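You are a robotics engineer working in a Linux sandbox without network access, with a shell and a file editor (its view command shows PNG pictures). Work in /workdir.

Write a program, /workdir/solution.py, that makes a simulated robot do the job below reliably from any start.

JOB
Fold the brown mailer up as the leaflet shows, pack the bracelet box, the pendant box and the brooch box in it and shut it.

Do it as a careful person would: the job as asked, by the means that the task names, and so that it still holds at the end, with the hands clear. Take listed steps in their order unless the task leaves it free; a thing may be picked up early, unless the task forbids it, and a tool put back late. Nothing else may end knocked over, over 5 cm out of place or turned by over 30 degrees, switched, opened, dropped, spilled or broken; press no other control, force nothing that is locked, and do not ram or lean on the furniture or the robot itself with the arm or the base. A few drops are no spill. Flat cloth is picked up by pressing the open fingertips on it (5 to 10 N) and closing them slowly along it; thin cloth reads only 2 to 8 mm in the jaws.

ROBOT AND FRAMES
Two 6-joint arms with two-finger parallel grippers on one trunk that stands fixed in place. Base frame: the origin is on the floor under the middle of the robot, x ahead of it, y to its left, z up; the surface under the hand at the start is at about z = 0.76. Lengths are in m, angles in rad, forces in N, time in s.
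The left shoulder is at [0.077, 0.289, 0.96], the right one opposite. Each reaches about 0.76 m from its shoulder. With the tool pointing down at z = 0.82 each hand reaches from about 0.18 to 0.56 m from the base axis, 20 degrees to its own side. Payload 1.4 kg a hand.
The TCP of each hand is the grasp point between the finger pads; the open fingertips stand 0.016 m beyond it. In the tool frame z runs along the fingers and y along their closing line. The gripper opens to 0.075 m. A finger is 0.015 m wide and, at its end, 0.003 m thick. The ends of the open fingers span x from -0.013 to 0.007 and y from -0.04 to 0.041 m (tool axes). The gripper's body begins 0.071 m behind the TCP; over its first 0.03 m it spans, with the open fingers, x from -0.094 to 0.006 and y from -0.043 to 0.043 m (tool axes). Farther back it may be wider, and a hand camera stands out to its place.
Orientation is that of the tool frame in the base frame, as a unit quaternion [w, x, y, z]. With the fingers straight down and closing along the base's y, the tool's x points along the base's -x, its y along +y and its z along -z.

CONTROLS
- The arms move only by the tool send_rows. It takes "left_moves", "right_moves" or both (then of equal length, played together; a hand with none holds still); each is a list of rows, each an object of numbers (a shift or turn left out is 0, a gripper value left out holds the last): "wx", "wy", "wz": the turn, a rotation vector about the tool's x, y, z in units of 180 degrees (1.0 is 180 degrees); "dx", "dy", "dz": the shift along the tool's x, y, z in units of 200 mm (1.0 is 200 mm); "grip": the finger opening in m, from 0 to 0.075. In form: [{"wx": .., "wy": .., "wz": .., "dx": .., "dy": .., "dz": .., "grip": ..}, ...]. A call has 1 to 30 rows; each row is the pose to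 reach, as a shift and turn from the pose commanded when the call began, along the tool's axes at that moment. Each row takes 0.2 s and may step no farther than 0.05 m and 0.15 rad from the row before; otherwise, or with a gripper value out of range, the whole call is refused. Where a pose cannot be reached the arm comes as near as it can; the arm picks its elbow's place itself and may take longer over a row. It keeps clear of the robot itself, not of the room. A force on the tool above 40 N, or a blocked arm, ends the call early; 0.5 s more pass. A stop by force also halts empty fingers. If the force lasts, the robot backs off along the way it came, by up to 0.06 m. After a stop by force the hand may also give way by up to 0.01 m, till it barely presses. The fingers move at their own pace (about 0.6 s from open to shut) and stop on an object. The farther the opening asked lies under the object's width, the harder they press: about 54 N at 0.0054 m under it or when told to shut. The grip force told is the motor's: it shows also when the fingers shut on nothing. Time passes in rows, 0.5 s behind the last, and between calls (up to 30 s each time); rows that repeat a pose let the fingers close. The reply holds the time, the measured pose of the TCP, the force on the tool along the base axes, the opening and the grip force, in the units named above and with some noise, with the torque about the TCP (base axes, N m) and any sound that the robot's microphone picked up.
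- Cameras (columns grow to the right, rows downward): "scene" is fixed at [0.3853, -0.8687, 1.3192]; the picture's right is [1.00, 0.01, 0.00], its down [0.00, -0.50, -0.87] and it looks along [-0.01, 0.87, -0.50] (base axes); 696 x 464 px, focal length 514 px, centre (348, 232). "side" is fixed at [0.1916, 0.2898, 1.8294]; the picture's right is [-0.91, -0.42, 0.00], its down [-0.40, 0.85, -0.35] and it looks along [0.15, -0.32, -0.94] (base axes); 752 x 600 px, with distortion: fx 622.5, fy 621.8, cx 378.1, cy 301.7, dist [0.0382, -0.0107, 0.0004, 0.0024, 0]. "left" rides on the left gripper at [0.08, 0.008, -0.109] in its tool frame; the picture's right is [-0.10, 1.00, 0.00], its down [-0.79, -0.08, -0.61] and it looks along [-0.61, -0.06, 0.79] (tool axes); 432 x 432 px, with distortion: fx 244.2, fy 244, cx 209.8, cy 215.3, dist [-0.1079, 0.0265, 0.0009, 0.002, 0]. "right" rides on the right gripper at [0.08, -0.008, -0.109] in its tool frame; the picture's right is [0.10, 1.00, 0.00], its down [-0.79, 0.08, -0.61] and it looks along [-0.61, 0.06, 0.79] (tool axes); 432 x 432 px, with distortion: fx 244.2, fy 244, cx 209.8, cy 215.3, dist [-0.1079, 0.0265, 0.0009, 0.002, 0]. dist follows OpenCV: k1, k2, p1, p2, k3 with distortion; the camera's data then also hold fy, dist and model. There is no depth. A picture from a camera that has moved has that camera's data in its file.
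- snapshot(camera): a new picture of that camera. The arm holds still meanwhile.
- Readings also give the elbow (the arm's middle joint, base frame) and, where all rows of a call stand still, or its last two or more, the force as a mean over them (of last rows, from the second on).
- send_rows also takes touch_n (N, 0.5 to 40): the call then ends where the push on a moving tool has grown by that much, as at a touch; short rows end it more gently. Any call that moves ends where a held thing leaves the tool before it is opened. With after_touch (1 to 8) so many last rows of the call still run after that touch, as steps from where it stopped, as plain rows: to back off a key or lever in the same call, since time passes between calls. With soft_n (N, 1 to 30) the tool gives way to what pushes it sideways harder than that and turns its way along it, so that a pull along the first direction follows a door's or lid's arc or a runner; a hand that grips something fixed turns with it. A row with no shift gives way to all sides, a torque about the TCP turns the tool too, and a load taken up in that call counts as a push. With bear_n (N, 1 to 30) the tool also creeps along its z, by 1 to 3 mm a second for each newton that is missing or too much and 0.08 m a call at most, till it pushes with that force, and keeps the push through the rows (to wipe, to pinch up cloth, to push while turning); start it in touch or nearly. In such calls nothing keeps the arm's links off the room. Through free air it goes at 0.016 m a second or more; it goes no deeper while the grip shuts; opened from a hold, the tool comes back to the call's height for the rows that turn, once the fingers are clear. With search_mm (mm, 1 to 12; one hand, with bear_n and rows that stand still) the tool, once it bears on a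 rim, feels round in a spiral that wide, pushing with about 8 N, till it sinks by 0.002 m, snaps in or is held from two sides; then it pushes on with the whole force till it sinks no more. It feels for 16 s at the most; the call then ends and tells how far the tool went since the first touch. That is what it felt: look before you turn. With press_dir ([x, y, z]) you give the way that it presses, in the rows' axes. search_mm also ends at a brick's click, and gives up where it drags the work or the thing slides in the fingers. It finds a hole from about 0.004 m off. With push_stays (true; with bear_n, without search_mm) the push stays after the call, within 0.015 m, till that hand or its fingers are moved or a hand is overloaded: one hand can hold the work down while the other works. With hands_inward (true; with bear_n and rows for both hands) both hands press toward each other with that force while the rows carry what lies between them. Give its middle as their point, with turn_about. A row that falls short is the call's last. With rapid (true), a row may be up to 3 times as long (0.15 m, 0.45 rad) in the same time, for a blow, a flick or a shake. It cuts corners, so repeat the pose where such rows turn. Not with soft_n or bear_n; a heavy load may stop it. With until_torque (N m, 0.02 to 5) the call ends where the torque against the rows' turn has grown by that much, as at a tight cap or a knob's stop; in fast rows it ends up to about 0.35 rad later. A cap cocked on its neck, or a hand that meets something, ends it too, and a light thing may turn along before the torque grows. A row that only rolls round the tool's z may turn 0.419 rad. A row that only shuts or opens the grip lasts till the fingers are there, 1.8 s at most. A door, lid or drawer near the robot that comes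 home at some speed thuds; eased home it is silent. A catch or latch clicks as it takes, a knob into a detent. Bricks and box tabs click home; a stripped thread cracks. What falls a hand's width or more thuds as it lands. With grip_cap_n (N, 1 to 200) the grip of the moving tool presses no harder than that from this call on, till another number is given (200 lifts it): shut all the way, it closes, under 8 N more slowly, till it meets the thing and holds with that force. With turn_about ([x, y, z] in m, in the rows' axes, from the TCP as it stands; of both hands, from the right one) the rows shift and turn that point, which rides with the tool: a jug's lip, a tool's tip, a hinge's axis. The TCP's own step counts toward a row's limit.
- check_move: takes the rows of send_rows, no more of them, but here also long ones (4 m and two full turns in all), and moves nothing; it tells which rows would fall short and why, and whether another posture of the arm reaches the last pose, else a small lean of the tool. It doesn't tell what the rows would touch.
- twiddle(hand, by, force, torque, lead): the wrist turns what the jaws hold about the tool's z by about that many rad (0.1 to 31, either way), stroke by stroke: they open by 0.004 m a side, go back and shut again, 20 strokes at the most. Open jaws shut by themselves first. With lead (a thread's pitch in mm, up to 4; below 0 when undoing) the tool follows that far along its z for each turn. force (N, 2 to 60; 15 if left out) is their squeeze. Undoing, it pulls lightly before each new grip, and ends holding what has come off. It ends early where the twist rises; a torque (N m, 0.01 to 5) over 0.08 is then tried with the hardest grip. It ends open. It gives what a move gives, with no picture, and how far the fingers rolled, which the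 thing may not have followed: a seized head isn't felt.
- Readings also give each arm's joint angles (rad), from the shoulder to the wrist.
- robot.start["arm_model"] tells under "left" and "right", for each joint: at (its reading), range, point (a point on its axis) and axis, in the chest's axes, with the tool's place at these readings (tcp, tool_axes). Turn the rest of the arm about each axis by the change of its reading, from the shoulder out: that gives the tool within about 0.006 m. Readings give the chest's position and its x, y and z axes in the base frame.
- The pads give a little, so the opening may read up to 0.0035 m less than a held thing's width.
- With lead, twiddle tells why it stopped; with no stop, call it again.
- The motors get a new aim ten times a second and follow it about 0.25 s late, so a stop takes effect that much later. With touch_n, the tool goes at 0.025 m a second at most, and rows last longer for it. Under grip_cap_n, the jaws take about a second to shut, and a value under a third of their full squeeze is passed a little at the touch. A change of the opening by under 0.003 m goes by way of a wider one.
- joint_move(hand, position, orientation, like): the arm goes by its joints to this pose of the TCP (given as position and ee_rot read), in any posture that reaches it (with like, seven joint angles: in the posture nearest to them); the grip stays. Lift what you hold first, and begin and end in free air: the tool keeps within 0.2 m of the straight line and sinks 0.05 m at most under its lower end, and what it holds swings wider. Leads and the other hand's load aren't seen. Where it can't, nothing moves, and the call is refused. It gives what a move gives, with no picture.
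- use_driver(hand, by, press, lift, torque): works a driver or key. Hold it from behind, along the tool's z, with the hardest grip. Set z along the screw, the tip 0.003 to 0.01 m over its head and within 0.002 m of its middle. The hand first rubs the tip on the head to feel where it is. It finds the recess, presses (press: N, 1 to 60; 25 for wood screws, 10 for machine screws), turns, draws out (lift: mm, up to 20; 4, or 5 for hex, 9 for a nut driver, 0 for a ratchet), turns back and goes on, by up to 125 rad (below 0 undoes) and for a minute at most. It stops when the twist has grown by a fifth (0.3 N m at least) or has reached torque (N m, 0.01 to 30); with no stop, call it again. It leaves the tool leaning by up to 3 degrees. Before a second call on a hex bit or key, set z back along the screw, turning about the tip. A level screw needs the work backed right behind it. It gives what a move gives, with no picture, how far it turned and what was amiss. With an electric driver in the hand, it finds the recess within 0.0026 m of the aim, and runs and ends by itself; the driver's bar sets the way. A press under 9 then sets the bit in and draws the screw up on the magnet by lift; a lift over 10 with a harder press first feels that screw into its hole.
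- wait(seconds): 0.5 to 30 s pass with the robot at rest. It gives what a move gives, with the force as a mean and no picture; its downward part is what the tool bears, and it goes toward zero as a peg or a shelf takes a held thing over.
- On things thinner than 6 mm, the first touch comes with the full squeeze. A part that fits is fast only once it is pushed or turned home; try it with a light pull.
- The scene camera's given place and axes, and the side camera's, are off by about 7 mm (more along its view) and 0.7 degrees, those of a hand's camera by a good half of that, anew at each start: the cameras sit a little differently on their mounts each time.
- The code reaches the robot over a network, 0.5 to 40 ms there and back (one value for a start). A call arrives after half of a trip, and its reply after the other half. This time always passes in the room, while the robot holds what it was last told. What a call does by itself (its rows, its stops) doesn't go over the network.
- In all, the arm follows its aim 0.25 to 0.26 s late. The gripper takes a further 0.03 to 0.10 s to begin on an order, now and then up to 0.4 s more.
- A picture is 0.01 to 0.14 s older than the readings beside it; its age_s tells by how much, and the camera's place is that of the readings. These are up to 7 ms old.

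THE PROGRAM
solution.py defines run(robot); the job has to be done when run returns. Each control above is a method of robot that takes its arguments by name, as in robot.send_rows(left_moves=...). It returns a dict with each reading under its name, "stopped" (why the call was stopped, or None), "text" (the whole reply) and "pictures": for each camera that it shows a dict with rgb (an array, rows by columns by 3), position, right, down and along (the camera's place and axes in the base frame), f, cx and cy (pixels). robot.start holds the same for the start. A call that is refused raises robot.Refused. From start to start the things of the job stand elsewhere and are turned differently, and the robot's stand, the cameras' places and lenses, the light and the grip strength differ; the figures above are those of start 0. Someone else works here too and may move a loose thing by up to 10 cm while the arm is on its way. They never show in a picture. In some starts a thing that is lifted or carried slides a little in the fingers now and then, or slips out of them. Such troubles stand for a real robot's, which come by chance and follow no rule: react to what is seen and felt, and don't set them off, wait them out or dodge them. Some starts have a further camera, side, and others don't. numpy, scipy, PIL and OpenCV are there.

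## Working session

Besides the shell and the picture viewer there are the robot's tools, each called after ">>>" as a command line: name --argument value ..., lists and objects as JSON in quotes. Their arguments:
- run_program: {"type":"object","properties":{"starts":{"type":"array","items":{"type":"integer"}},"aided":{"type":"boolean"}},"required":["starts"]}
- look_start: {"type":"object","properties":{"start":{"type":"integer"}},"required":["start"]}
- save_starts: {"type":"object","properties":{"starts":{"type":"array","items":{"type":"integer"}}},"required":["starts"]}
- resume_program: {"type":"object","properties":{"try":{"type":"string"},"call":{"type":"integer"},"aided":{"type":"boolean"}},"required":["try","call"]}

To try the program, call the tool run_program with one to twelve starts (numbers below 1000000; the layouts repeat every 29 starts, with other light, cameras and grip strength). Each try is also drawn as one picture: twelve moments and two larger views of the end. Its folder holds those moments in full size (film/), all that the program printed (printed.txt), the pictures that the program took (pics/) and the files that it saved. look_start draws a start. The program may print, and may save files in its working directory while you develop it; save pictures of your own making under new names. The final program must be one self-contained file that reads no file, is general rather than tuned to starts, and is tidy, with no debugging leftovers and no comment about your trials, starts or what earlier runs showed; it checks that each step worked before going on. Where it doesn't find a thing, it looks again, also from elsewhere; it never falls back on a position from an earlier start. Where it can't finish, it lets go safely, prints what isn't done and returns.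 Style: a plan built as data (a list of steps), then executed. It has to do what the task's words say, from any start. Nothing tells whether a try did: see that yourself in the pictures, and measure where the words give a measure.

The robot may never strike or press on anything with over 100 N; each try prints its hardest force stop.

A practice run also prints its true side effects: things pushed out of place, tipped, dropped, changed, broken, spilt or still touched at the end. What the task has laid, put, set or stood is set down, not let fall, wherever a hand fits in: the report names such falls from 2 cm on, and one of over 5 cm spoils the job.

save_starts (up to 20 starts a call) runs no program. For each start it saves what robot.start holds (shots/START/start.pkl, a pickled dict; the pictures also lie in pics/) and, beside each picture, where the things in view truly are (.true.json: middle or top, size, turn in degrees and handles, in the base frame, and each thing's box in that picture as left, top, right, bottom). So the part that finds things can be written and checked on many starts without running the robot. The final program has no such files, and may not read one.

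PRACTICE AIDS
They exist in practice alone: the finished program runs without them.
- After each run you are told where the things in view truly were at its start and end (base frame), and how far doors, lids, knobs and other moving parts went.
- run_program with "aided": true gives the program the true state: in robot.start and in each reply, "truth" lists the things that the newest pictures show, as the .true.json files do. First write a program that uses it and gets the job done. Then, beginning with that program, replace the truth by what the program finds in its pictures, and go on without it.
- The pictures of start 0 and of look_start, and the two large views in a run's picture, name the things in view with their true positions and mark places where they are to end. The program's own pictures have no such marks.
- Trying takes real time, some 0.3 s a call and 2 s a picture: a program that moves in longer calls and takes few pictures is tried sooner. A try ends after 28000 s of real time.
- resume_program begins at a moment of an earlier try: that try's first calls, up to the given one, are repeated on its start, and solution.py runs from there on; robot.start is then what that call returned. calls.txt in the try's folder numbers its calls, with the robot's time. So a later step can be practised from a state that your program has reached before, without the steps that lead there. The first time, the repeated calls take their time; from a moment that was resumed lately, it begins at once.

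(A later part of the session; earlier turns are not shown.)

```bash
cd /workdir; cat src/b_card.py; cat src/d_motion.py
```

```text
# ---------------------------------------------------------------- the mailer

CARD = 2.8


@dataclass
class Panel:
    """A flat piece of the blank; `out` points away from its crease, which lies `crease` from the origin."""
    parent: str
    out: np.ndarray
    crease: float
    outline: np.ndarray

    def __post_init__(self):
        corners = np.array(self.outline, float)
        if cv2.contourArea(corners.astype("f"), oriented=True) < 0:
            corners = corners[::-1]
        self.outline = np.c_[corners, np.full(len(corners), CARD / 2)]
        self.normals = unit(np.cross(np.roll(self.outline, -1, 0) - self.outline, EZ))
        self.offsets = (self.normals * self.outline).sum(1)
        self.axis = np.cross(self.out, EZ)
        self.pivot = self.out * self.crease + EZ * CARD / 2
        self.length = (self.outline @ self.out).max() - self.crease

    def fold(self, degrees):
        return about(self.axis, self.pivot, degrees)

    def point(self, radius, along):
        """A point of the flat blank, `radius` from the crease and at the coordinate `along` beside it."""
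        return self.pivot + self.out * np.asarray(radius, float)[..., None] + np.abs(self.axis) * along

    def outside(self, points):
        return (points @ self.normals.T - self.offsets).max(-1)


def cut_panels():
    def both_sides(half):
        return half + [(x, -y) for x, y in half[::-1]]

    def both_ends(half):
        return half + [(-x, y) for x, y in half[::-1]]

    panels = {
        "floor": Panel(None, EX, 0, both_sides([(-66.5, 108.3), (66.5, 108.3)])),
        "front wall": Panel("floor", -EX, 66.5, both_sides([(-137.3, 105), (-66.5, 105)])),
        "back wall": Panel("floor", EX, 66.5, both_sides([(66.5, 105), (137.2, 105)])),
        "lid": Panel("back wall", EX, 137.2, both_sides([(137.2, 96.5), (267, 96.5)])),
        "tuck flap": Panel("lid", EX, 267, both_sides([(267, 92), (311, 92), (321, 89), (328, 82), (331, 72)])),
    }
    ear = np.array([(69, 105), (135.8, 105), (133.5, 141), (120, 166.5), (70, 166.5)])
    wing = [(140, 96.5), (146, 116), (158, 133), (175, 147), (196, 158.5), (239, 158.5), (260, 96.5)]
    for side, s in SIGN.items():
        for name, parent, crease, outline in (
                ("front ear", "front wall", 105, ear * (-1, 1)),
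                ("back ear", "back wall", 105, ear),
                ("outer wall", "floor", 108.3, both_ends([(67.7, 108.3), (67.7, 179.3)])),
                ("wall top", f"{side} outer wall", 179.3, both_ends([(64, 179.3), (64, 186.1)])),
                ("inner wall", f"{side} wall top", 186.1, both_ends([(64, 186.1), (60.7, 254.5)])),
                ("lid wing", "lid", 96.5, wing)):
            panels[f"{side} {name}"] = Panel(parent, EY * s, crease, np.multiply(outline, (1, s)))
    return panels


PANELS = cut_panels()


def side_swings(side, outer, over, top=None):
    """Angles of a side flap whose inner wall is bent `over` from its outer wall, at two creases."""
    top = over / 2 if top is None else top
    return {f"{side} outer wall": outer, f"{side} wall top": top, f"{side} inner wall": over - top}


def panel_frames(angles):
    """For each panel, the pose that takes points of the flat blank to the folded mailer."""
    frames = {None: np.eye(4)}
    for name, panel in PANELS.items():
        frames[name] = frames[panel.parent] @ panel.fold(angles.get(name, 0.0))
    return frames


def card_distance(points, angles, skip=()):
    """Distance from points (..., moments, balls, 3) to the card; an angle may differ from moment to moment."""
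    nearest = np.inf
    frames = panel_frames(angles)
    for name, panel in PANELS.items():
        if name not in skip:
            back = inv(frames[name])
            local = points @ np.swapaxes(back[..., :3, :3], -1, -2) + back[..., None, :3, 3]
            nearest = np.minimum(nearest, np.hypot(np.maximum(panel.outside(local), 0), local[..., 2] - CARD / 2))
    return nearest - CARD / 2


# ---------------------------------------------------------------- moving without bumping into things

ROW_TIME = 0.2
NOWHERE = np.array([3000.0, 0, 0])
ROBOT_BODY = [((-150, -470, 800), (165, 470, 858)), ((-40, -40, 850), (40, 40, 1600)),
              ((10, 250, 850), (125, 350, 1000)), ((10, -350, 850), (125, -250, 1000))]


def tight(room, least, plenty):
    """0 where there is plenty of room, 1 where there is just enough, and more below that."""
    return np.maximum((plenty - room) / (plenty - least), 0) ** 2


def pointing(roll, lean, towards):
    """Tool axes: fingers down, rolled, and with the wrist leaning towards that compass direction."""
    return turn(spin(turn(EZ, towards), EY), lean) @ turn(EZ, roll) @ DOWN


def tip_at(R, point, tip=TIP):
    return pose(R, point - spin(R, tip))


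@dataclass
class Stroke:
    """The ways in which a hand could make one movement; poses and forces are in the mailer's frame."""
    side: str
    poses: np.ndarray  # ways x moments x 4 x 4
    cost: np.ndarray
    gaps: np.ndarray = 0.0
    forces: np.ndarray = 0.0
    angles: dict = field(default_factory=dict)
    touches: tuple = ()
    shifts: np.ndarray = field(default_factory=pose)  # where the mailer has got to at each moment
    pins: bool = False  # whether the fingertips need the table under them

    def __post_init__(self):
        moments = self.poses.shape[-3]
        self.shifts = np.broadcast_to(self.shifts, (moments, 4, 4))
        self.gaps = np.broadcast_to(self.gaps, moments).astype(float)
        self.forces = np.broadcast_to(self.forces, (moments, 3)).astype(float)

    def way(self, index):
        return replace(self, poses=self.poses[index], cost=self.cost[index])

    def after(self, moment):
        return Stroke(self.side, self.poses[moment:], self.cost, self.gaps[moment:], self.forces[moment:])


class Rig:
    """The two arms and what is known about the things around them."""

    def __init__(self, robot):
        self.robot = robot
        self.reply = robot.start
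        self.arms = {side: Arm(side) for side in SIGN}
        self.random = np.random.default_rng(0)
        self.place = NOWHERE
        self.table_edges = np.array([[1.0, 0, 0]])
        self.angles = {name: 0.0 for name in PANELS if name != "floor"}
        self.boxes = {}
        self.carried = {}
        self.clicks = 0
        self.whim = 0  # grows with each failure, so that the next try is made in another way
        for side in SIGN:
            self.take_readings_as_aim(side)

    @property
    def frame(self):
        return placed(*self.place)

    def table_room(self, points):
        """How far inside the table's edges these points of the base frame lie."""
        return (points[..., :2] @ self.table_edges[:, :2].T - self.table_edges[:, 2]).min(-1)

    def read_pose(self, side):
        w, x, y, z = self.reply[f"{side}_ee_rot"]
        return pose(Rotation.from_quat([x, y, z, w]).as_matrix(), np.multiply(self.reply[f"{side}_position"], 1000))

    def read_joints(self, side):
        return self.arms[side].ik(self.read_pose(side))

    def read_force(self, side):
        """The push of that hand on its work, in the mailer's axes."""
        return -spin(inv(self.frame), self.reply.get(f"{side}_mean force", self.reply[f"{side}_force"]))

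    def read_gap(self, side):
        return self.reply[f"{side}_opening"] * 1000

    def hand(self, side):
        """Where that hand is, in the mailer's frame."""
        return inv(self.frame) @ self.arms[side].true(self.read_joints(side))

    def take_readings_as_aim(self, side):
        arm = self.arms[side]
        arm.aim, arm.force = self.read_pose(side), np.zeros(3)
        arm.pose = arm.true(self.read_joints(side))

    def wait(self, seconds):
        self.hear(self.robot.wait(seconds=seconds))

    def hear(self, reply):
        self.reply = reply
        self.clicks += str(reply.get("heard")).count("click")

    def play(self, tracks, rest=0, **options):
        """Sends rows of motor angles and finger gaps for one or both arms, splitting rows that are too long."""
        pieces, rows = 1, {}
        for side, (q, gaps) in tracks.items():
            arm = self.arms[side]
            q = np.r_[[arm.ik(arm.aim)], np.clip(q, JOINT_LOW + .004, JOINT_HIGH - .004)]
            steps = inv(arm.fk(q[:-1])) @ arm.fk(q[1:])
            pieces = np.maximum(pieces, np.maximum(norm(steps[:, :3, 3]) / 48, norm(rotvec(steps[:, :3, :3])) / .144))
            rows[side] = np.c_[q, np.r_[arm.gap, gaps]]
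        ends = np.r_[0, np.cumsum(np.ceil(pieces))]
        order = np.arange(1, ends[-1] + rest + 1)
        while len(order):
            part, moves = np.array_split(order, -(-len(order) // 30))[0], {}
            for side in tracks:
                arm = self.arms[side]
                *q, gaps = (np.interp(part, ends, column) for column in rows[side].T)
                aims = arm.fk(np.transpose(q))
                steps = inv(arm.aim) @ aims
                table = np.c_[rotvec(steps[:, :3, :3]) / np.pi, steps[:, :3, 3] / 200, np.clip(gaps / 1000, 0, .075)]
                moves[f"{side}_moves"] = [dict(zip(("wx", "wy", "wz", "dx", "dy", "dz", "grip"), row))
                                          for row in table.tolist()]
                arm.aim, arm.gap = aims[-1], gaps[-1]
            order = order[self.send(list(tracks), len(part), **moves, **options):]

    def send(self, sides, count, **arguments):
        """Gives the number of rows that are done; card that brushes past the fingers is no reason to give up."""
        try:
            self.hear(self.robot.send_rows(**arguments))
            stop, short = self.reply["stopped"], any("out of reach" in key for key in self.reply)
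        except self.robot.Refused as refusal:
            stop, short = str(refusal), True
        if short:
            for side in sides:
                self.settle(side)
        if stop: self.note(f"STOP {stop[:70]} {self.reply['left_force']} {self.reply['right_force']}")
        if stop and "left the tool" in stop and not (short or self.carried):
            pressing = {side: (arm.ik(arm.aim)[None], np.array([arm.gap]))
                        for side, arm in self.arms.items() if side not in sides}
            for side, arm in self.arms.items():
                arm.aim = self.read_pose(side)
            if pressing:
                self.play(pressing)
            return max(int(stop.split()[3]) - 1, 0)
        if stop or short:
            for side in SIGN:
                self.take_readings_as_aim(side)
            raise Failed(f"an arm was stopped: {stop or 'out of reach'}")
        return count

    def settle(self, side):
        """Makes the arm's aim the place where it is, after a move was cut short."""
        try:
            self.reply = self.robot.joint_move(hand=side, position=list(self.reply[f"{side}_position"]),
                                               orientation=list(self.reply[f"{side}_ee_rot"]))
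        except self.robot.Refused:
            pass
        self.take_readings_as_aim(side)

    def glide(self, goals, speed=60, rest=0, **options):
        """Moves hands in step through (poses, gaps, forces) given in the mailer's frame."""
        keys, spans = {}, 1e-3
        for side, (poses, gaps, forces) in goals.items():
            arm = self.arms[side]
            poses = np.concatenate([[arm.pose], self.frame @ np.reshape(poses, (-1, 4, 4))])
            gaps = np.r_[arm.gap, np.broadcast_to(arm.gap if gaps is None else gaps, len(poses) - 1)]
            forces = np.r_[[arm.force], np.broadcast_to(spin(self.frame, forces), (len(poses) - 1, 3))]
            aims = arm.fk(arm.motor(poses, forces))
            steps = inv(aims[:-1]) @ aims[1:]
            spans = np.maximum(spans, np.max([norm(steps[:, :3, 3]) / speed, norm(rotvec(steps[:, :3, :3])) / .55,
                                              np.abs(np.diff(gaps)) / 60], 0))
            keys[side] = poses, gaps, forces
        times = np.r_[0, np.cumsum(spans)]
        at = np.interp(np.linspace(0, times[-1], int(times[-1] / ROW_TIME) + 2)[1:], times, np.arange(len(times)))
        i = np.minimum(at.astype(int), len(spans) - 1)
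        share = (at - i)[:, None]
        tracks = {}
        for side, (poses, gaps, forces) in keys.items():
            arm = self.arms[side]
            steps = inv(poses[i]) @ poses[i + 1]
            dense = poses[i] @ pose(rot(rotvec(steps[:, :3, :3]) * share), steps[:, :3, 3] * share)
            tracks[side] = (arm.motor(dense, forces[i] + (forces[i + 1] - forces[i]) * share),
                            np.interp(at, np.arange(len(gaps)), gaps))
            arm.pose, arm.force = poses[-1], forces[-1]
        self.play(tracks, rest, **options)

    def move(self, side, poses, gaps=None, forces=(0, 0, 0), **options):
        self.glide({side: (poses, gaps, forces)}, **options)

    def follow(self, stroke, part, **options):
        self.move(stroke.side, stroke.poses[part], stroke.gaps[part], stroke.forces[part], **options)

    def grip(self, side, gap, squeeze=200):
        arm = self.arms[side]
        self.play({side: (arm.ik(arm.aim)[None], np.array([gap], float))}, rest=3, grip_cap_n=squeeze)

    def crowding(self, side, poses, gaps, angles=None, touches=(), shifts=np.eye(4), spare=0):
        """How cramped a hand is at each of its poses (base frame), and the balls that cover its arm there."""
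        balls = self.arms[side].balls(poses, gaps)
        local = put(inv(self.frame @ shifts)[..., None, :, :], balls)
        angles = {**self.angles, **(angles or {})}
        loose = np.concatenate([card_distance(local[..., :FINGERS, :], angles, touches),
                                card_distance(local[..., FINGERS:, :], angles)], -1)
        for name, where in self.boxes.items():
            if name not in touches:
                loose = np.minimum(loose, distance_to_box(balls, name, where))
        low = local[..., 2] - BALL_RADII
        if "table" in touches:
            low = low[..., FINGER_ENDS:]
        return (self.near_body(balls) + tight(low.min(-1), 3, 8 + spare)
                + tight((loose - BALL_RADII).min(-1), 2, 8 + spare)), balls

    @staticmethod
    def near_body(balls):
        return tight((np.min([box_distance(balls, *box) for box in ROBOT_BODY], 0) - BALL_RADII).min(-1), 14, 26)

    @staticmethod
    def elbowing(balls, others):
        balls, others = np.float32(balls - (400, 0, TABLE)), np.float32(others - (400, 0, TABLE))
        square = ((balls ** 2).sum(-1)[..., :, None] + (others ** 2).sum(-1)[..., None, :]
                  - 2 * balls @ np.swapaxes(others, -1, -2))
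        apart = np.sqrt(np.maximum(square, 0)) - np.float32(BALL_RADII[:, None] + BALL_RADII)
        return tight(apart.min((-1, -2)), 18, 35)

    def rate(self, stroke, keep=60):
        """The best ways of a stroke: their numbers, how cramped they are and the balls that they sweep."""
        moments = stroke.poses.shape[1]
        some = np.unique(np.linspace(0, moments - 1, min(moments, 14)).round().astype(int))
        poses = self.frame @ stroke.poses[:, some]
        arm = self.arms[stroke.side]
        q = arm.motor(poses, spin(self.frame, stroke.forces[some]))
        strain = tight(joint_room(q).min(1), .02, .14)
        if stroke.pins:
            strain += tight(self.table_room(put(poses, TIP)).min(1), 16, 26)
        ways = np.argsort(stroke.cost + strain)[:8 * keep]
        angles = {name: a[some] if np.size(a) == moments > 1 else a for name, a in stroke.angles.items()}
        crowding, balls = self.crowding(stroke.side, poses[ways], stroke.gaps[some], angles, stroke.touches, stroke.shifts[some])
        aimed = arm.balls(arm.fk(q[ways, ::2]), stroke.gaps[some][::2])
        cramp = strain[ways] + crowding.max(1) + self.near_body(aimed).max(1)
        balls = np.concatenate([balls, aimed], 1)
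        best = np.argsort(stroke.cost[ways] + cramp)[:keep]
        return ways[best], cramp[best], balls[best]

    def choose(self, first, *others, limit=4.0):
        """Picks a way for a stroke of one hand and for the strokes that the other hand makes meanwhile."""
        first, *others = (replace(stroke, cost=stroke.cost + self.whim * self.random.random(len(stroke.cost)))
                          for stroke in (first, *others))
        ways, cramp, balls = self.rate(first)
        total, picks = first.cost[ways] + cramp, []
        for stroke in others:
            its_ways, its_cramp, its_balls = self.rate(stroke, 30)
            pair = its_cramp + np.array([self.elbowing(its_balls[:, :, None], b).max((1, 2)) for b in balls])
            best = (pair + stroke.cost[its_ways]).argmin(1)
            pair = pair[np.arange(len(ways)), best]
            total, cramp = total + pair + stroke.cost[its_ways[best]], np.maximum(cramp, pair)
            picks.append(its_ways[best])
        best = total.argmin()
        self.cramp = cramp[best], total[best]
        if cramp[best] > limit:
            raise Failed("there is no room for the hands")
        return [first.way(ways[best])] + [stroke.way(pick[best]) for stroke, pick in zip(others, picks)]

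    def travel(self, side, goal, gap, rest=0):
        """Takes a hand through free air to a pose in the mailer's frame, round whatever is in the way."""
        arm, other = self.arms[side], self.arms[OTHER[side]]
        goal = self.frame @ goal
        low, high = JOINT_LOW + .01, JOINT_HIGH - .01
        start, end = arm.ik(arm.aim), np.clip(arm.motor(goal), low, high)
        others = other.balls(other.pose, other.gap)

        def route(bows, share):
            waves = np.sin(np.pi * share[:, None] * np.arange(1, 5))
            return np.clip(start + (end - start) * share[:, None] + waves @ bows, low, high)

        def opening(share):
            return np.interp(share, (.25, .75), (arm.gap, gap))

        def strides(poses):
            corners = put(poses[..., None, :, :], [(0, 0, 20), (86, 0, -120), (-90, 0, -80)])
            return norm(np.diff(corners, axis=-3, prepend=corners[..., :1, :, :])).max(-1)

        bows, spread = np.zeros((4, 6)), np.array([.2, .2, .2, .3, .3, .2]) / np.arange(1, 5)[:, None]
        share = np.linspace(0, 1, 12 + int(strides(arm.fk(route(bows, np.linspace(0, 1, 9)))).sum() / 24))
        sizes, free = np.linspace(0, 1, 20)[:, None, None], 0
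        for attempt in range(24):
            tries = np.r_[bows + self.random.normal(size=(20, 4, 6)) * spread * sizes ** 2, bows * sizes[4:-1:3]]
            q = route(tries if attempt else tries[:1], share)
            poses = arm.true(q)
            cramp, balls = self.crowding(side, poses, opening(share), spare=16)
            cramp += self.elbowing(balls, others) + self.load_crowding(side, poses) + tight(joint_room(q), 0, .05)
            cramp, stride = np.sqrt(cramp), strides(poses)
            gone = np.cumsum(stride, 1)
            excused = np.maximum(cramp[:, :1] - gone / 80, cramp[:, -1:] - (gone[:, -1:] - gone) / 80)
            worst = np.maximum(cramp - np.maximum(excused, 0), 0) + np.maximum(stride / 45 - 1, 0)
            best = (worst.max(1) + worst.mean(1) + gone[:, -1] / 1000 + .1 * norm(np.diff(q, axis=1)).sum(1)).argmin()
            bows = tries[best]
            free += worst[best].max() < .15 + .02 * attempt
            if free > min(attempt, 2):
                break
        if attempt > 8: self.note(f"TRAVEL {side} att {attempt} worst {worst[best].max():.2f} len {gone[best, -1]:.0f} n {len(share)}")
        if worst[best].max() > .9:
            raise Failed(f"there is no free way for the {side} hand")
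        share = np.linspace(0, 1, 200)
        q = route(bows, share)
        steps = inv(arm.fk(q[:-1])) @ arm.fk(q[1:])
        spans = np.max([norm(steps[:, :3, 3]) / 220, norm(rotvec(steps[:, :3, :3])) / .68,
                        np.abs(np.diff(q, axis=0)).max(1) / .9], 0)
        times = np.r_[0, np.cumsum(spans + 1e-3)]
        share = np.interp(np.linspace(0, times[-1], int(times[-1] / ROW_TIME) + 2)[1:], times, share)
        arm.pose, arm.force = goal, np.zeros(3)
        self.play({side: (route(bows, share), opening(share))}, rest)

    def load_crowding(self, side, poses):
        """How near a carried box comes to the card, the table and the robot."""
        if side not in self.carried:
            return 0
        name, held = self.carried[side]
        points = put((poses @ held)[..., None, :, :], box_points(name))
        room = np.min([card_distance(put(inv(self.frame), points), self.angles), points[..., 2] - TABLE - 20,
                       box_distance(points, *ROBOT_BODY[0])], 0)
        return tight(room.min(-1), 8, 30)

    def begin(self, stroke):
        self.travel(stroke.side, stroke.poses[0], stroke.gaps[0])

    def feel_down(self, side, target, depth=7):
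        """Lowers the fingertips until they bear on something; gives how far above the target that was."""
        self.move(side, pose(p=6 * EZ) @ target, rest=2)
        idle = np.clip(self.read_force(side)[2], -1, 1)
        for height in np.arange(0, -depth, -1.5):
            self.move(side, pose(p=height * EZ) @ target, rest=2)
            if idle - self.read_force(side)[2] > 2.2:
                return self.hand(side)[2, 3] - target[2, 3]
        raise Failed(f"the {side} hand feels nothing under it")

    def press(self, hold, force, sideways=0):
        """Sets the fingertips on the card and presses it to the table."""
        side, target = hold.side, hold.poses[0]
        self.travel(side, target @ pose(p=-35 * EZ), hold.gaps[0])
        height = self.feel_down(side, target, 14)
        hold.poses = pose(p=height * EZ) @ hold.poses
        hold.forces[0] = -.6 * force * EZ
        self.bear(hold, 0, -force * EZ + sideways)

    def bear(self, stroke, moment, force):
        """Corrects a stroke's push at one moment until the arm feels that force."""
        for _ in range(5):
            self.follow(stroke, moment, speed=40, rest=2)
            missing = force - self.read_force(stroke.side)
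            if abs(missing[2]) < 2 and norm(missing[:2]) < 1.5:
                break
            stroke.forces[moment] += np.clip(.8 * missing, -6, 6)

    def let_go(self, *holds):
        self.glide({hold.side: (hold.poses[-1], None, (0, 0, 0)) for hold in holds}, rest=1)
        self.glide({hold.side: ([pose(p=6 * EZ) @ hold.poses[-1], hold.poses[-1] @ pose(p=-35 * EZ)], None, (0, 0, 0))
                    for hold in holds})
```

```bash
cd /workdir; cat src/c_vision.py; cat dev/harness.py
```

```text
# ---------------------------------------------------------------- seeing

def choices(*ranges):
    return np.stack(np.meshgrid(*ranges, indexing="ij")).reshape(len(ranges), -1).astype(float)


def stated_pose(picture):
    u, _, v = np.linalg.svd(np.transpose([picture["right"], picture["down"], picture["along"]]))
    return pose(u @ v, np.multiply(picture["position"], 1000))


class View:
    """A picture and the pose of the camera that took it."""

    def __init__(self, camera, picture, place, robot_balls, cast):
        self.camera, self.pose, self.rgb, self.cast = camera, place, np.asarray(picture["rgb"], np.uint8), cast
        self.focal = np.array([picture["f"], picture.get("fy", picture["f"])])
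        self.centre = np.array([picture["cx"], picture["cy"]])
        self.lens = np.array(picture.get("dist", np.zeros(5)), float)
        self.size = np.array(self.rgb.shape[1::-1])
        self.open = np.ones(self.rgb.shape[:2], np.uint8)
        for ball in robot_balls:
            ahead = put(inv(place), ball[:3])
            if ahead[2] > ball[3] + 20 and norm(ahead[:2]) - ball[3] < 1.3 * ahead[2]:
                rim = ball[:3] + ball[3] * unit(choices(*[(-1, -.3, .3, 1)] * 3).T)
                cv2.fillConvexPoly(self.open, cv2.convexHull(self.project(rim)[0].astype(np.int32)), 0)
        if camera in SIGN:
            self.open[int(self.centre[1] + .36 * self.focal[1]):] = 0

    def project(self, points, place=None):
        """The pixels of points in the base frame, and whether they lie in the picture."""
        back = inv(self.pose if place is None else place)
        ahead = points @ np.swapaxes(back[..., :3, :3], -1, -2) + back[..., None, :3, 3]
        flat = np.clip(ahead[..., :2] / np.maximum(ahead[..., 2:], 1), -1.5, 1.5)
        k1, k2, p1, p2, k3 = self.lens
        r = (flat ** 2).sum(-1, keepdims=True)
        bent = flat * (1 + r * (k1 + r * (k2 + r * k3)) + 2 * flat @ [[p2], [p1]]) + r * (p2, p1)
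        pixels = bent * self.focal + self.centre
        return pixels, (ahead[..., 2] > 30) & (r[..., 0] < 2.1) & ((pixels > 3) & (pixels < self.size - 4)).all(-1)

    def colours(self, blur=.7):
        return cv2.GaussianBlur(np.float32(self.rgb) / np.float32(self.cast), (0, 0), blur)

    def table_cast(self):
        """The colour that the grey table has in this picture, scaled to a mean of 1."""
        pixels, inside = self.project(choices(range(200, 660, 10), range(-350, 450, 10), [TABLE]).T)
        colours = sample(self.colours(1.5), pixels[inside & (sample(self.open, pixels) > 0)]) + 1
        if len(colours) < 50:
            return self.cast
        colours = colours[colours.min(1) >= .6 * np.percentile(colours.min(1), 90)]
        warmth = colours[:, 0] / colours[:, 2]
        grey = np.median(colours[warmth < 1.12 * np.percentile(warmth, 15)], 0) * self.cast
        return grey / grey.mean()

    def hues(self, blur=.7):
        red, green, blue = np.moveaxis(np.log(self.colours(blur) + 8), -1, 0)
        return red - green, green - blue, green

    def brownness(self, blur=.7):
        """About 0.6 on card and about 0 on the table."""
        red, yellow, _ = self.hues(blur)
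        return np.clip(np.minimum(red / .33, yellow / .45), 0, .65)

    def likeness(self, name):
        """1 where the picture has the colour of that box and 0 where it has not."""
        red, yellow, _ = self.hues(1)
        if name == "bracelet box":
            return np.clip((red - 2 * np.maximum(yellow, 0) - .15) / .3, 0, 1)
        if name == "pendant box":
            return np.clip((-yellow - np.maximum(red, 0) - .04) / .12, 0, 1)
        cream = np.float32(np.interp(self.brownness(1), (.04, .19, .42, .55), (0, 1, 1, 0)))
        return cv2.morphologyEx(cream, cv2.MORPH_OPEN, np.ones((5, 5)))


def sample(image, pixels):
    flat = np.float32(pixels).reshape(-1, 2)
    rows = np.resize(flat, (len(flat) // 1024 + 1, 1024, 2))
    values = cv2.remap(image, rows, None, cv2.INTER_LINEAR, borderMode=cv2.BORDER_REPLICATE)
    return values.reshape(-1, *image.shape[2:])[:len(flat)].reshape(pixels.shape[:-1] + image.shape[2:])


def edge_marks(step=5):
    """Points along all cut edges and creases: their panel, place, outward direction and whether they are cut."""
    marks = []
    for number, (name, panel) in enumerate(PANELS.items()):
        children = [child for child in PANELS.values() if child.parent == name]
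        for first, last, normal in zip(panel.outline, np.roll(panel.outline, -1, 0), panel.normals):
            count = int(norm(last - first) / step)
            for point in first + np.outer((np.arange(count) + .5) / max(count, 1), last - first):
                far = normal @ panel.out > .99
                notch = far and name == "front wall" and abs(point[1]) < 12
                tab = far and "inner" in name and 20 < abs(point[0]) < 50
                if not (notch or tab or any(child.outside(point + .5 * normal) < 0 for child in children)):
                    marks.append((number, point, normal, normal @ panel.out > -.99))
    return map(np.array, zip(*marks))


MARK_PANEL, MARK_POINT, MARK_NORMAL, MARK_CUT = edge_marks()


def family(*names):
    """These panels and all that hang on them."""
    names = set(names)
    for name, panel in PANELS.items():
        if panel.parent in names:
            names.add(name)
    return names


def stacked_frames(place, angles):
    frames = panel_frames(angles)
    return np.stack(np.broadcast_arrays(*[placed(*place) @ frames[name] for name in PANELS]), -3)


def card_depth(frames, eye, points):
    """How far in front of each point (-inf: nowhere) the ray from the eye first meets card."""
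    nearest = np.full(points.shape[:-1], np.inf)
    for number, panel in enumerate(PANELS.values()):
        back = inv(frames[..., number, :, :])
        origin = put(back, eye)[..., None, :]
        rays = (points - eye) @ np.swapaxes(back[..., :3, :3], -1, -2)
        share = (CARD / 2 - origin[..., 2]) / (rays[..., 2] + 1e-9)
        hit = (share > 0) & (panel.outside(origin + rays * share[..., None]) < .3)
        nearest = np.where(hit, np.minimum(nearest, share), nearest)
    return (1 - nearest) * norm(points - eye)


def across(view, points, along, inward):
    """Pixels of edge points, unit steps across the edge away from the inward side, and whether they are in sight."""
    pixels, inside = view.project(points)
    steps = unit((view.project(points + along)[0] - pixels)[..., ::-1] * (-1, 1))
    steps *= np.where(((view.project(points + inward)[0] - pixels) * steps).sum(-1, keepdims=True) > 0, -1, 1)
    return pixels, steps, inside & (sample(view.open, pixels) > 0)


def marks_in_view(view, frames, marks):
    own = frames[..., MARK_PANEL[marks], :, :]
    points, normals = put(own, MARK_POINT[marks]), spin(own, MARK_NORMAL[marks])
    pixels, steps, seen = across(view, points, np.cross(normals, own[..., :3, 2]), -normals)
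    return points, normals, pixels, steps, seen & (card_depth(frames, view.pose[:3, 3], points) < 4)


def find_edges(view, frames, angles, reach, images):
    """Looks across each visible edge for where it really is: (panels, points on them, pixels, steps, weights)."""
    brown, tan = images
    bent = np.array([angles.get(name, 0) > 30 for name in PANELS])
    marks = np.flatnonzero(MARK_CUT | bent[MARK_PANEL])
    points, normals, pixels, steps, seen = marks_in_view(view, frames, marks)
    marks, points, normals, pixels, steps = (each[seen] for each in (marks, points, normals, pixels, steps))
    own, eye = frames[MARK_PANEL[marks]], view.pose[:3, 3]
    beside = unit(np.cross(points - eye, np.cross(normals, own[:, :3, 2])))
    beside *= np.sign((beside * normals).sum(-1, keepdims=True))
    outline = np.isinf(card_depth(frames, eye, points + 5 * beside))
    face = np.sign(((eye - points) * own[:, :3, 2]).sum(-1, keepdims=True)) * EZ
    local = MARK_POINT[marks] + CARD / 2 * outline[:, None] * np.where(MARK_CUT[marks, None], face, spin(inv(own), beside))
    offsets = np.arange(-reach - 2, reach + 2.1, .5)
    lines = pixels[:, None] + steps[:, None] * offsets[:, None]
    hue, shade, offsets = sample(brown, lines), sample(tan, lines), offsets[4:-4]
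    fall = shade[:, 3:-5] - shade[:, 5:-3]
    step = 2 * np.abs(fall) / (shade[:, 4:-4] + 10) * (np.minimum(hue[:, :-8], hue[:, 8:]) > .25)
    strength = np.where(outline[:, None], hue[:, 1:-7] - hue[:, 7:-1], step) * sample(view.open, lines)[:, 4:-4]
    best = (np.minimum(strength, .4) + .05 * strength - .15 * np.abs(offsets) / reach).argmax(1)
    near = np.abs(offsets - offsets[best, None]) < 2.1
    energy = np.where(outline[:, None], np.maximum(fall, 0), fall) ** 2 * near + 1e-9 * near
    found = pixels + steps * (energy @ offsets / energy.sum(1))[:, None]
    weights = (strength[np.arange(len(best)), best] > .18) * np.where(outline, 1, .5 * (reach < 9))
    return MARK_PANEL[marks], local, found, steps, weights, outline


@dataclass
class Fit:
    place: np.ndarray
    angles: dict
    amiss: set  # panels whose edges are not where the fit has them
    agreement: float
    support: int
    sharpness: np.ndarray


def fit_card(views, place, angles, spreads, place_spread, camera_spread, reaches):
    """Fits the mailer's place, the angles named in `spreads` and the views' own poses to the edges seen."""
    names = list(spreads)
    scale = np.r_[place_spread, list(spreads.values()), np.tile(np.repeat(camera_spread, 3), len(views))]
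    starts, first = [view.pose for view in views], 3 + len(names)
    images = [(view.brownness(), np.maximum(view.colours() @ np.float32([1, 0, -1]), 0)) for view in views]

    def state(x):
        x = x * scale
        bent = {**angles, **{name: angles[name] + x[..., 3 + i] for i, name in enumerate(names)}}
        shifts = np.split(x[..., first:], len(views), -1)
        return (place + x[..., :3]).T, bent, [start @ nudge(shift) for start, shift in zip(starts, shifts)]

    x = np.zeros(len(scale))
    for reach in reaches:
        where, bent, poses = state(x)
        for view, camera in zip(views, poses):
            view.pose = camera
        edges = [find_edges(view, stacked_frames(where, bent), bent, reach, pair) for view, pair in zip(views, images)]
        trust, outline = (np.concatenate([edge[k] for edge in edges]) for k in (4, 5))
        for _ in range(3):
            where, bent, poses = state(x + 1e-4 * np.eye(len(x) + 1, len(x), -1))
            frames = stacked_frames(where, bent)
            misses = np.concatenate([((view.project(put(frames[:, panels], points), camera)[0] - found) * steps).sum(-1)
                                     for view, camera, (panels, points, found, steps, *_) in zip(views, poses, edges)], 1)
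            weights = trust ** 2 / (1 + (misses[0] / max(reach / 5, .8)) ** 2) / max(reach / 2, 2.5) ** 2
            slopes = (misses[1:] - misses[0]) / 1e-4
            sharpness = slopes * weights @ slopes.T
            x = x - np.linalg.solve(sharpness + np.eye(len(x)), slopes @ (weights * misses[0]) + x)
    where, bent, poses = state(x)
    for view, camera in zip(views, poses):
        view.pose = camera
    good = (np.abs(misses[0]) < 1.5) & (trust > 0) & outline
    owners = np.concatenate([edge[0] for edge in edges])
    met, due = (np.bincount(owners, marks, len(PANELS)) for marks in (good, outline))
    return Fit(where, {name: float(angle) for name, angle in bent.items()}, set(compress(PANELS, met < .6 * due - 4)),
               good.sum() / max(outline.sum(), 1), good.sum(), (sharpness / np.outer(scale, scale))[-6:, -6:])


def search_place(views, place, angles, reach, swing):
    """The places around this one at which the mailer's outline parts card best from everything else."""
    frames = stacked_frames(place, angles)
    probes = []
    for view in views:
        eye = view.pose[:3, 3]
        own = frames[MARK_PANEL[::5]]
        points, normals = put(own, MARK_POINT[::5]), spin(own, MARK_NORMAL[::5])
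        outline = np.isinf(card_depth(frames, eye, points + 12 * normals))
        pairs = put(inv(placed(*place)), (points + np.multiply.outer((-12, 12), normals))[:, outline])
        probes.append((view, view.brownness(1.5), pairs.reshape(-1, 3)))

    def scores(places):
        total = 0
        for view, brown, points in probes:
            pixels, inside = view.project(put(placed(*places.T)[:, None], points))
            inner, outer = np.split(np.where(inside & (sample(view.open, pixels) > 0), sample(brown, pixels), np.nan), 2, 1)
            total = total + np.nansum(np.clip(inner - outer, -.1, .35) - .1, 1)
        return total

    shifts = np.arange(-reach, reach + 1, 18)
    places = place + choices(shifts, shifts, np.arange(-swing, swing + 1, 6)).T
    rated = np.concatenate([scores(part) for part in np.array_split(places, len(places) // 500 + 1)])
    best = []
    for candidate in places[np.argsort(-rated)[:12]]:
        for size in (1, .4):
            near = candidate + size * choices(*[range(-2, 3)] * 3).T * (6, 6, 2)
            candidate = near[scores(near).argmax()]
        best.append(candidate)
    return best[scores(np.array(best)).argmax()]


def search_angles(views, place, angles, trials):
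    """Of the trial angles (equally many for each crease named), those at which the edges show best."""
    moved = np.isin(list(PANELS), list(family(*trials)))
    hinged = np.array([panel.parent in family(*trials) for panel in PANELS.values()])
    bent = np.array([np.max(trials.get(name, angles.get(name, 0))) > 30 for name in PANELS])
    marks = np.flatnonzero(moved[MARK_PANEL] & (MARK_CUT | (hinged & bent)[MARK_PANEL]))
    marks = marks[::1 + len(marks) // 90]
    frames = stacked_frames(place, {**angles, **trials})
    total = 0
    for view in views:
        _, _, pixels, steps, seen = marks_in_view(view, frames, marks)
        brown, light = view.brownness(), np.log(view.colours()[..., 0] + 15)
        dx, dy = cv2.Sobel(light, -1, 1, 0) / 8, cv2.Sobel(light, -1, 0, 1) / 8
        grain = sample(cv2.GaussianBlur(np.dstack([dx * dx - dy * dy, 2 * dx * dy]), (0, 0), 1.3), pixels)
        doubled = np.stack([steps[..., 0] ** 2 - steps[..., 1] ** 2, 2 * steps.prod(-1)], -1)
        edge = np.clip(np.sqrt(norm(grain)) / .04, 0, 1) * np.maximum((unit(grain) * doubled).sum(-1), 0) ** 6
        inner, outer = sample(brown, pixels - 4 * steps), sample(brown, pixels + 4 * steps)
        bare = np.clip((.3 - sample(cv2.dilate(brown, np.ones((7, 7))), pixels)) / .15, 0, 1)
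        total = total + ((edge + .5 * np.clip((inner - outer) / .35, -1, 1) - bare - .35) * seen).sum(-1)
    return {name: float(values[total.argmax()]) for name, values in trials.items()}


def crease_trials(creases):
    """Sets of angles to try, for single creases or for those that have to be found together."""
    ranges = {"wall": (0, 120), "lid": (-70, 110), "flap": (-20, 130), "wing": (-6, 135), "ear": (-70, 130)}
    for name in PANELS:
        if name not in creases or "top" in name or "inner" in name:
< truncated lines 278-392 >
...t(placed(*place), choices(range(-63, 64, 9), range(-171, 110, 9), range(12, 90, 10)).T)
    coloured = np.array([judge.coloured(spots + 5 * EZ) for judge in judges])
    hidden = np.array([card_depth(frames, view.pose[:3, 3], spots + 5 * EZ) > 0 for view in views])
    spots = spots[(coloured | hidden).all(0) & (coloured & ~hidden).any(0)]
    if not len(spots):
        return None, 0

    def scores(boxes, widths):
        afloat = np.abs(box_corners(name, boxes)[..., 2].min(-1) - TABLE - CARD)
        tilt = norm(boxes[:, :2, 2])
        return (np.mean([judge.scores(boxes, widths, placed(*place)) for judge in judges], 0)
                - np.minimum(.006 * afloat, .08) - np.minimum(.3 * tilt, .04))

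    yaw, pitch = choices(range(0, 180, 15), (0, -20, 20, -40, 40, -65, 65))
    boxes = pose(turn(EZ, yaw) @ turn(EY, pitch), random.permutation(spots)[:300, None]).reshape(-1, 4, 4)
    boxes = boxes[box_corners(name, boxes)[..., 2].min(-1) > TABLE - 12]
    for size in np.geomspace(1, .12, 9):
        best = boxes[np.argsort(-scores(boxes, [2 + 6 * size]))[:int(2 + 10 * size)]]
        shakes = nudge(random.normal(size=(80, 1, 6)) * size * (.15, .15, .1, 5, 5, 5))
        boxes = np.r_[best, (best @ shakes).reshape(-1, 4, 4)]
    level = [find_box(view, name, np.unique(spots[:, :2], axis=0), placed(*place)) for view in views]
    boxes = np.array([boxes[0]] + [where for where, score in level if score])
    best = (scores(boxes, [3, 6]) - .04 * (np.arange(len(boxes)) == 0)).argmax()
    return boxes[best], max(judge.scores(boxes, [5])[best] for judge in judges)


def find_table_edges(views, place):
    """The table's edges in front of and to the left of the flat blank: rows (a, b, c) with ax + by > c on the table."""
    grid = choices(range(80, 760, 4), range(-400, 760, 4), [TABLE]).T
    total, count = 0, 2
    for view in views:
        pixels, inside = view.project(grid)
        light = np.log(sample(view.colours(1).min(2), pixels) + 30)
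        light = np.where(inside & (sample(view.open, pixels) > 0), light, np.nan).reshape(170, -1)
        slopes = np.clip(np.stack(np.gradient(light), -1).reshape(-1, 2), -.2, .2)
        total, count = total + np.nan_to_num(slopes), count + np.isfinite(slopes)
    slopes, blank = total / count, put(placed(*place), MARK_POINT)[:, :2]

    def best_line(bearing):
        normal = spin(turn(EZ, bearing), EX)[:2]
        offsets = (blank @ normal).min() + np.arange(-260, 70, 2)
        rise = np.convolve(np.histogram(grid[:, :2] @ normal, offsets, weights=slopes @ normal)[0], np.hanning(9), "same")
        return rise.max(), bearing, (*normal, offsets[rise.argmax()] + 1)

    front = max(best_line(bearing) for bearing in range(-60, 61))
    left = max(best_line(front[1] - 90 + skew) for skew in range(-4, 5))
    return np.array([line if rise > 3 else (1, 0, 0) for rise, _, line in (front, left)])


def find_fingertip(view, pixel):
    """The apex of the dark finger that should end near this pixel."""
    corner = np.round(pixel).astype(int) - (24, 26)
    patch = view.rgb[corner[1]:corner[1] + 56, corner[0]:corner[0] + 48].mean(2)
    patch = cv2.resize(patch, None, fx=4, fy=4, interpolation=cv2.INTER_CUBIC)
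    dark = np.uint8(patch < np.percentile(patch, (2, 60)).mean())
    dark = cv2.morphologyEx(dark, cv2.MORPH_OPEN, cv2.getStructuringElement(cv2.MORPH_ELLIPSE, (11, 11)))
    count, labels, stats, _ = cv2.connectedComponentsWithStats(dark)
    if count < 2:
        return pixel
    rows, columns = np.nonzero(labels == 1 + stats[1:, cv2.CC_STAT_AREA].argmax())
    return corner + np.array([columns[rows < rows.min() + 10].mean() + .5, rows.min()]) / 4 - .5


APEXES = np.array([[5.7, -38.9, 14], [5.7, 38.9, 14]])


def calibrate(arms, views, place, reaches):
    """Fits the arms' trims to hand pictures of the flat blank; gives the blank's place and each picture's miss."""
    flat, sets = dict.fromkeys(PANELS, 0.0), []
    for arm in arms:
        own = [view for view in views if view.camera == arm.side]
        for view in own:
            view.pose = arm.eye(view.joints)
        fits = [fit_card([view], place, flat, {}, [1e-3] * 3, (.05, 12), reaches) for view in own]
        good = [(view, fit) for view, fit in zip(own, fits) if fit.agreement > .55 and fit.support > 50]
        if len(good) < 7:
            raise Failed(f"the {arm.side} camera does not see the blank well")
        expected = own[0].project(APEXES, arm.camera)[0]
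        sets.append((arm, own[0], np.array([view.joints for view, _ in good]),
                     inv(np.array([view.pose for view, _ in good])) @ placed(*place),
                     np.array([np.linalg.cholesky(fit.sharpness * 6 / fit.support + 1e-9 * np.eye(6)) for _, fit in good]),
                     np.median([[find_fingertip(view, pixel) for pixel in expected] for view in own], 0)))

    def misses(x):
        for (arm, view, joints, seen_from, weights, tips), trim in zip(sets, x[3:].reshape(len(sets), -1)):
            trim = TRIM_MEAN + TRIM_SPREAD * trim
            off = seen_from @ inv(placed(*place + x[:3])) @ arm.eye(joints, trim)
            yield (np.einsum("na,nab->nb", np.c_[rotvec(off[:, :3, :3]), off[:, :3, 3]], weights),
                   view.project(APEXES, arm.camera @ nudge(trim[6:12]))[0] - tips)

    x = least_squares(lambda x: np.concatenate([part.ravel() for pair in misses(x) for part in pair] + [.3 * x[3:]]),
                      np.zeros(3 + len(sets) * len(TRIM_MEAN)), loss="soft_l1", max_nfev=25, x_scale="jac").x
    for (arm, *_), trim in zip(sets, x[3:].reshape(len(sets), -1)):
        arm.trim = TRIM_MEAN + TRIM_SPREAD * trim
    return place + x[:3], np.concatenate([norm(poses) for poses, _ in misses(x)])


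import os
os.environ['OMP_NUM_THREADS']=os.environ['OPENBLAS_NUM_THREADS']='1'
import sys,pickle,time,traceback,copy
import sol
from sol import *
np.set_printoptions(precision=1,suppress=True,linewidth=200)
CEN={'floor':(0,0),'front wall':(-101.8,0),'back wall':(102.2,0),'lid':(202.2,0)}
for sd,s in SIGN.items():
    for k,v in {'front ear':(-100.8,135),'back ear':(100.8,135),'outer wall':(0,144),'wall top':(0,182.9),'inner wall':(0,221.2),'lid wing':(203.6,123.8)}.items(): CEN[f'{sd} {k}']=(v[0],v[1]*s)
def pr(*a): print(' '.join(' '.join(map(str,a)).replace('[ ','[').split()).replace('. ',' ').replace('.]',']').replace(' ]',']').replace('-0 ','0 ').replace('-0]','0]'))
def short(k): return ''.join(w[0] for w in k.split())
def describe(T):
    z=T[:3,2];lean=np.degrees(np.arccos(np.clip(-z[2],-1,1)));tw=compass(-z);R=turn(spin(turn(EZ,tw),EY),-lean)@T[:3,:3]
    return f"r{compass(-R[:,0]):.0f} l{lean:.0f} t{tw:.0f} @{put(T,TIP).round().astype(int)}"
def tdict(r): return {(t['name'].replace('brown mailer ','') if t['name']!='brown mailer' else 'floor'):t for t in r.get('truth') or []}
def tplace(T,ang,guess):
    K=[k for k in T if k in CEN]
    if not K: return np.array(guess,float),0
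    Q=np.array([T[k]['centre'] for k in K])*1000;free=[k for k in PANELS if k!='floor' and k not in T and family(k)&set(K)]
    def f(x):
        F=panel_frames({**ang,**dict(zip(free,x[3:]))});return np.r_[(put(placed(*x[:3]),np.array([put(F[k],np.r_[CEN[k],1.4]) for k in K]))-Q).ravel(),(x[2:]-x0[2:])*.01]
    x0=np.r_[guess,[ang.get(k,0) for k in free]];r=least_squares(f,x0,loss='soft_l1',max_nfev=30);ang.update({k:round(v,1) for k,v in zip(free,r.x[3:])});return r.x[:3],np.abs(r.fun).max()
class Spy:
    gauge=np.eye(4)
    def __init__(s,robot,n=0):
        s.r=robot;s.start=robot.start;s.Refused=robot.Refused;s.n=n;s.ang={};s.T={};s.take(robot.start)
    def take(s,r):
        if r.get('truth'): s.T={k:{**t,'centre':put(s.gauge,np.array(t['centre'])*1000)/1000,'yaw':t.get('yaw',0)+compass(s.gauge[:,0])} for k,t in tdict(r).items() if 'centre' in t};s.ang.update({k:t['now'] for k,t in s.T.items() if 'now' in t})
        for l in r.get('text','').split('\n'):
            if l and not l.startswith(('left','right','chest','clock','stopped in','truth','hardest')) and not r.get('pictures'): print('   TEXT',s.n,l[:100])
    def __getattr__(s,name):
        def f(**k):
            r=getattr(s.r,name)(**k);s.n+=1;s.take(r);return r
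        return f
class Dev(Job):
    def __init__(s,robot,resume=None):
        sys.stdout=open('out.txt','w',buffering=1);s.log=[];s.t0=time.time();s.shown={}
        (Rig if resume else Job).__init__(s,Spy(robot))
        if resume:
            d,n=resume;st=pickle.load(open(f'/workdir/runs/{d}/state{n}.pkl','rb'));s.robot.n=n;s.robot.ang={**st.pop('ang'),**s.robot.ang};s.__dict__.update({'whim':0,'packed':{},'set_aside':set(),'seen_angles':st['angles'],**st});s.angles={k:v for k,v in s.angles.items() if k in PANELS};s.robot.gauge=s.gauge;s.robot.take(robot.start)
            if abs(s.reply['clock']-robot.start['clock'])>1 and robot.start['clock']>0:
                a,_=min(pickle.load(open(f'/workdir/runs/{d}/trace.pkl','rb')),key=lambda e:abs(e[1]['clock']-robot.start['clock']));s.reply=robot.start
                for h,arm in s.arms.items(): arm.aim=a[h];arm.pose=arm.true(arm.ik(a[h]));arm.gap=s.read_gap(h)
    def ready(s):
        """calibrates, or takes the calibration that an earlier run made on this start"""
        st=s.robot.start;s.key='%.4f_%.4f'%tuple(st['pictures']['scene']['position'][:2]);path=f'/workdir/dev/cal/{s.key}.pkl'
        s.number=int(os.getcwd().split('start')[-1])
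        if os.path.exists(path):
            c=pickle.load(open(path,'rb'));s.place=c['place'];s.scene_pose=c['scene'];s.gauge=c['gauge'];s.table_edges=c['edges']
            for h in SIGN: s.arms[h].trim=c[h];s.take_readings_as_aim(h)
        else:
            s.find_blank();pr('found',s.place);s.survey()
            true=np.load('/workdir/dev/poses.npy')[s.number%29]*[1000,1000,57.296]+[0,0,.11];s.gauge=placed(*s.place)@inv(placed(*true));pr('place',s.place,'error',s.place-true)
            for h in SIGN: pr(h,(s.arms[h].trim-TRIM_MEAN)/(TRIM_SPREAD+1e-9))
            pickle.dump(dict(edges=s.table_edges,place=s.place,scene=s.scene_pose,gauge=s.gauge,number=s.number,**{h:s.arms[h].trim for h in SIGN}),open(path,'wb'))
        s.robot.gauge=s.gauge;import common;np.set_printoptions(precision=1,suppress=True,linewidth=200)
        s.robot.take({'truth':list(common.load(s.number%29)[1].values())});s.scan_table()
    def view(s,cam):
        v=Job.view(s,cam);s.log.append(dict(cam=cam,tag='view',n=s.robot.n,view=copy.copy(v),truth=s.robot.T,ang=dict(s.robot.ang),place=s.place,angles=dict(s.angles)));return v
    def save(s,tag=''):
        st={k:v for k,v in s.__dict__.items() if k not in('robot','log','t0','shown')};st['ang']=s.robot.ang
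        pickle.dump(st,open(f'state{s.robot.n}.pkl','wb'));pr(f'== {s.robot.n} t{s.reply["clock"]:.0f}',s.place.round(),' '.join(f'{short(k)}={v:.0f}' for k,v in s.angles.items() if abs(v-s.told.get(k,0))>3.5));s.told={k:v if abs(v-s.told.get(k,0))>3.5 else s.told.get(k,0) for k,v in s.angles.items()}
    def snap(s,cam,tag=''):
        if cam=='side':
            if 'side' in s.robot.start['pictures']: s.robot.snapshot(camera=cam)
        else: s.view(cam)
    def trueboxes(s,T):
        for k in BOX_SIZES:
            if k in T: s.boxes[k]=pose(turn(EZ,T[k]['yaw']+(90 if T[k]['size'][1]>T[k]['size'][0]+.005 else 0)),np.array(T[k]['centre'])*1000)
    def peek(s,cam): s.snap(cam,'peek')
    def truelook(s,cams=('side','scene')):
        for c in cams: s.snap(c,'look')
        if os.getcwd().startswith('/tmp'): return
        s.trueboxes(s.robot.T);tplace(s.robot.T,s.robot.ang,s.place);s.angles.update(s.robot.ang);s.place,e=tplace(s.robot.T,s.robot.ang,s.place);s.note('look')
    def look(s,creases=()):
        if os.getcwd().startswith('/tmp'):
            for h in SIGN: s.stand_by(h)
            s.packed={k:inv(s.frame)@w for k,w in s.boxes.items() if s.erected() and s.at_tray(k)};return s.save()
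        try: Job.look(s,creases)
        finally: s.log[-1]['creases']=creases
        T={k:v for e in s.log[-3:] for k,v in e['truth'].items()};A={**s.angles,**{k:t['now'] for k,t in T.items() if 'now' in t and k in PANELS}};p,_=tplace(T,dict(A),s.place)
        bad=[f'{short(k)} {s.angles[k]:.0f}/{v:.0f}' for k,v in A.items() if abs(v-s.angles[k])>(9 if 'ear' in k else 12 if 'top' in k or 'inner' in k else 5)]
        bad+=[f"{k[:4]} {(s.boxes[k][:3,3]-T[k]['centre']*1000).round()}" for k in s.boxes if k in T and s.at_tray(k) and norm(s.boxes[k][:3,3]-T[k]['centre']*1000)>7]
        if bad or np.abs((p-s.place)*(1,1,3)).max()>4 or s.fit.agreement<.84 or s.fit.amiss: pr('  SEEN',(s.place-p).round(),'%.2f'%s.fit.agreement,*bad,*['?'+short(k) for k in s.fit.amiss])
        s.save()
    def spot(s,name,*a):
        r=Job.spot(s,name,*a);B=dict(s.boxes);s.trueboxes(s.robot.T);m=90 if 'broo' in name else 180
        if name in B and name in s.robot.T: e=inv(s.boxes[name])@B[name];pr('  spot',name[:4],r,e[:2,3].round(),round((compass(e[:,0])+m/2)%m-m/2))
        else: pr('  spot',name[:4],r)
        s.boxes=B;return r
    def note(s,tag,side=None,want=None):
        R=s.robot;p,e=tplace(R.T,R.ang,s.place);d=inv(s.frame)@placed(*p);o=f'{R.n} {tag}'
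        if side:
            tip=put(s.hand(side),TIP);o+=f' {side[0]} tip{tip.round()} F{s.read_force(side).round()}'+(f' gap {s.read_gap(side):.1f}' if abs(s.read_gap(side)-s.arms[side].gap)>1.5 or tag.startswith('grip') else '')
            if want is not None: o+=f' lag{tip-put(want,TIP)}'
        ch={short(k):v for k,v in R.ang.items() if abs(v-s.shown.get(k,0))>.7};s.shown.update({k:v for k,v in R.ang.items() if short(k) in ch})
        pr(o,' '.join(f'{k}={v}' for k,v in ch.items()),(f'off{np.r_[d[:2,3],p[2]-s.place[2]]}' if np.abs(np.r_[d[:2,3],2*(p[2]-s.place[2])]).max()>1 else '')+(f' e{e:.0f}' if e>2 else '')+(f' TILT {R.T["floor"]["tilt"]}' if R.T.get('floor',{}).get('tilt') else ''))
    def choose(s,*a,**k):
        o=Job.choose(s,*a,**k)
        if sys._getframe(1).f_code.co_name!='stand_by': print('  plan %.2f %.2f'%s.cramp,' | '.join(x.side[0]+' '+describe(x.poses[min(1,len(x.poses)-1)]) for x in o))
        return o
    def play(s,*a,**k):
        try: Job.play(s,*a,**k)
        finally: s.trace.append(({h:s.arms[h].aim for h in SIGN},{k:v for k,v in s.reply.items() if k not in('pictures','truth','text')}))
    trace=[];told={}
    def do(s,f):
        try: f()
        except Failed as e: print('FAILED',s.robot.n,str(e)[:110],[f.name for f in traceback.extract_tb(e.__traceback__)][2:5])
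        except Exception: traceback.print_exc(file=sys.stdout,limit=-3)
        print(f'end clock {s.reply["clock"]:.0f} real {time.time()-s.t0:.0f} cpu {time.process_time():.0f}')
        pickle.dump(s.log,open('log.pkl','wb'));pickle.dump(s.trace,open('trace.pkl','wb'))
    def show(s): pr(s.place,' '.join(f'{short(k)}={v:.0f}' for k,v in s.angles.items() if abs(v)>2))
    def need(s,*c):
        for k,lo,hi in c:
            if not lo<=s.angles[k]<=hi and not os.getcwd().startswith('/tmp'): raise Failed(f'{k} is {s.angles[k]}')
```

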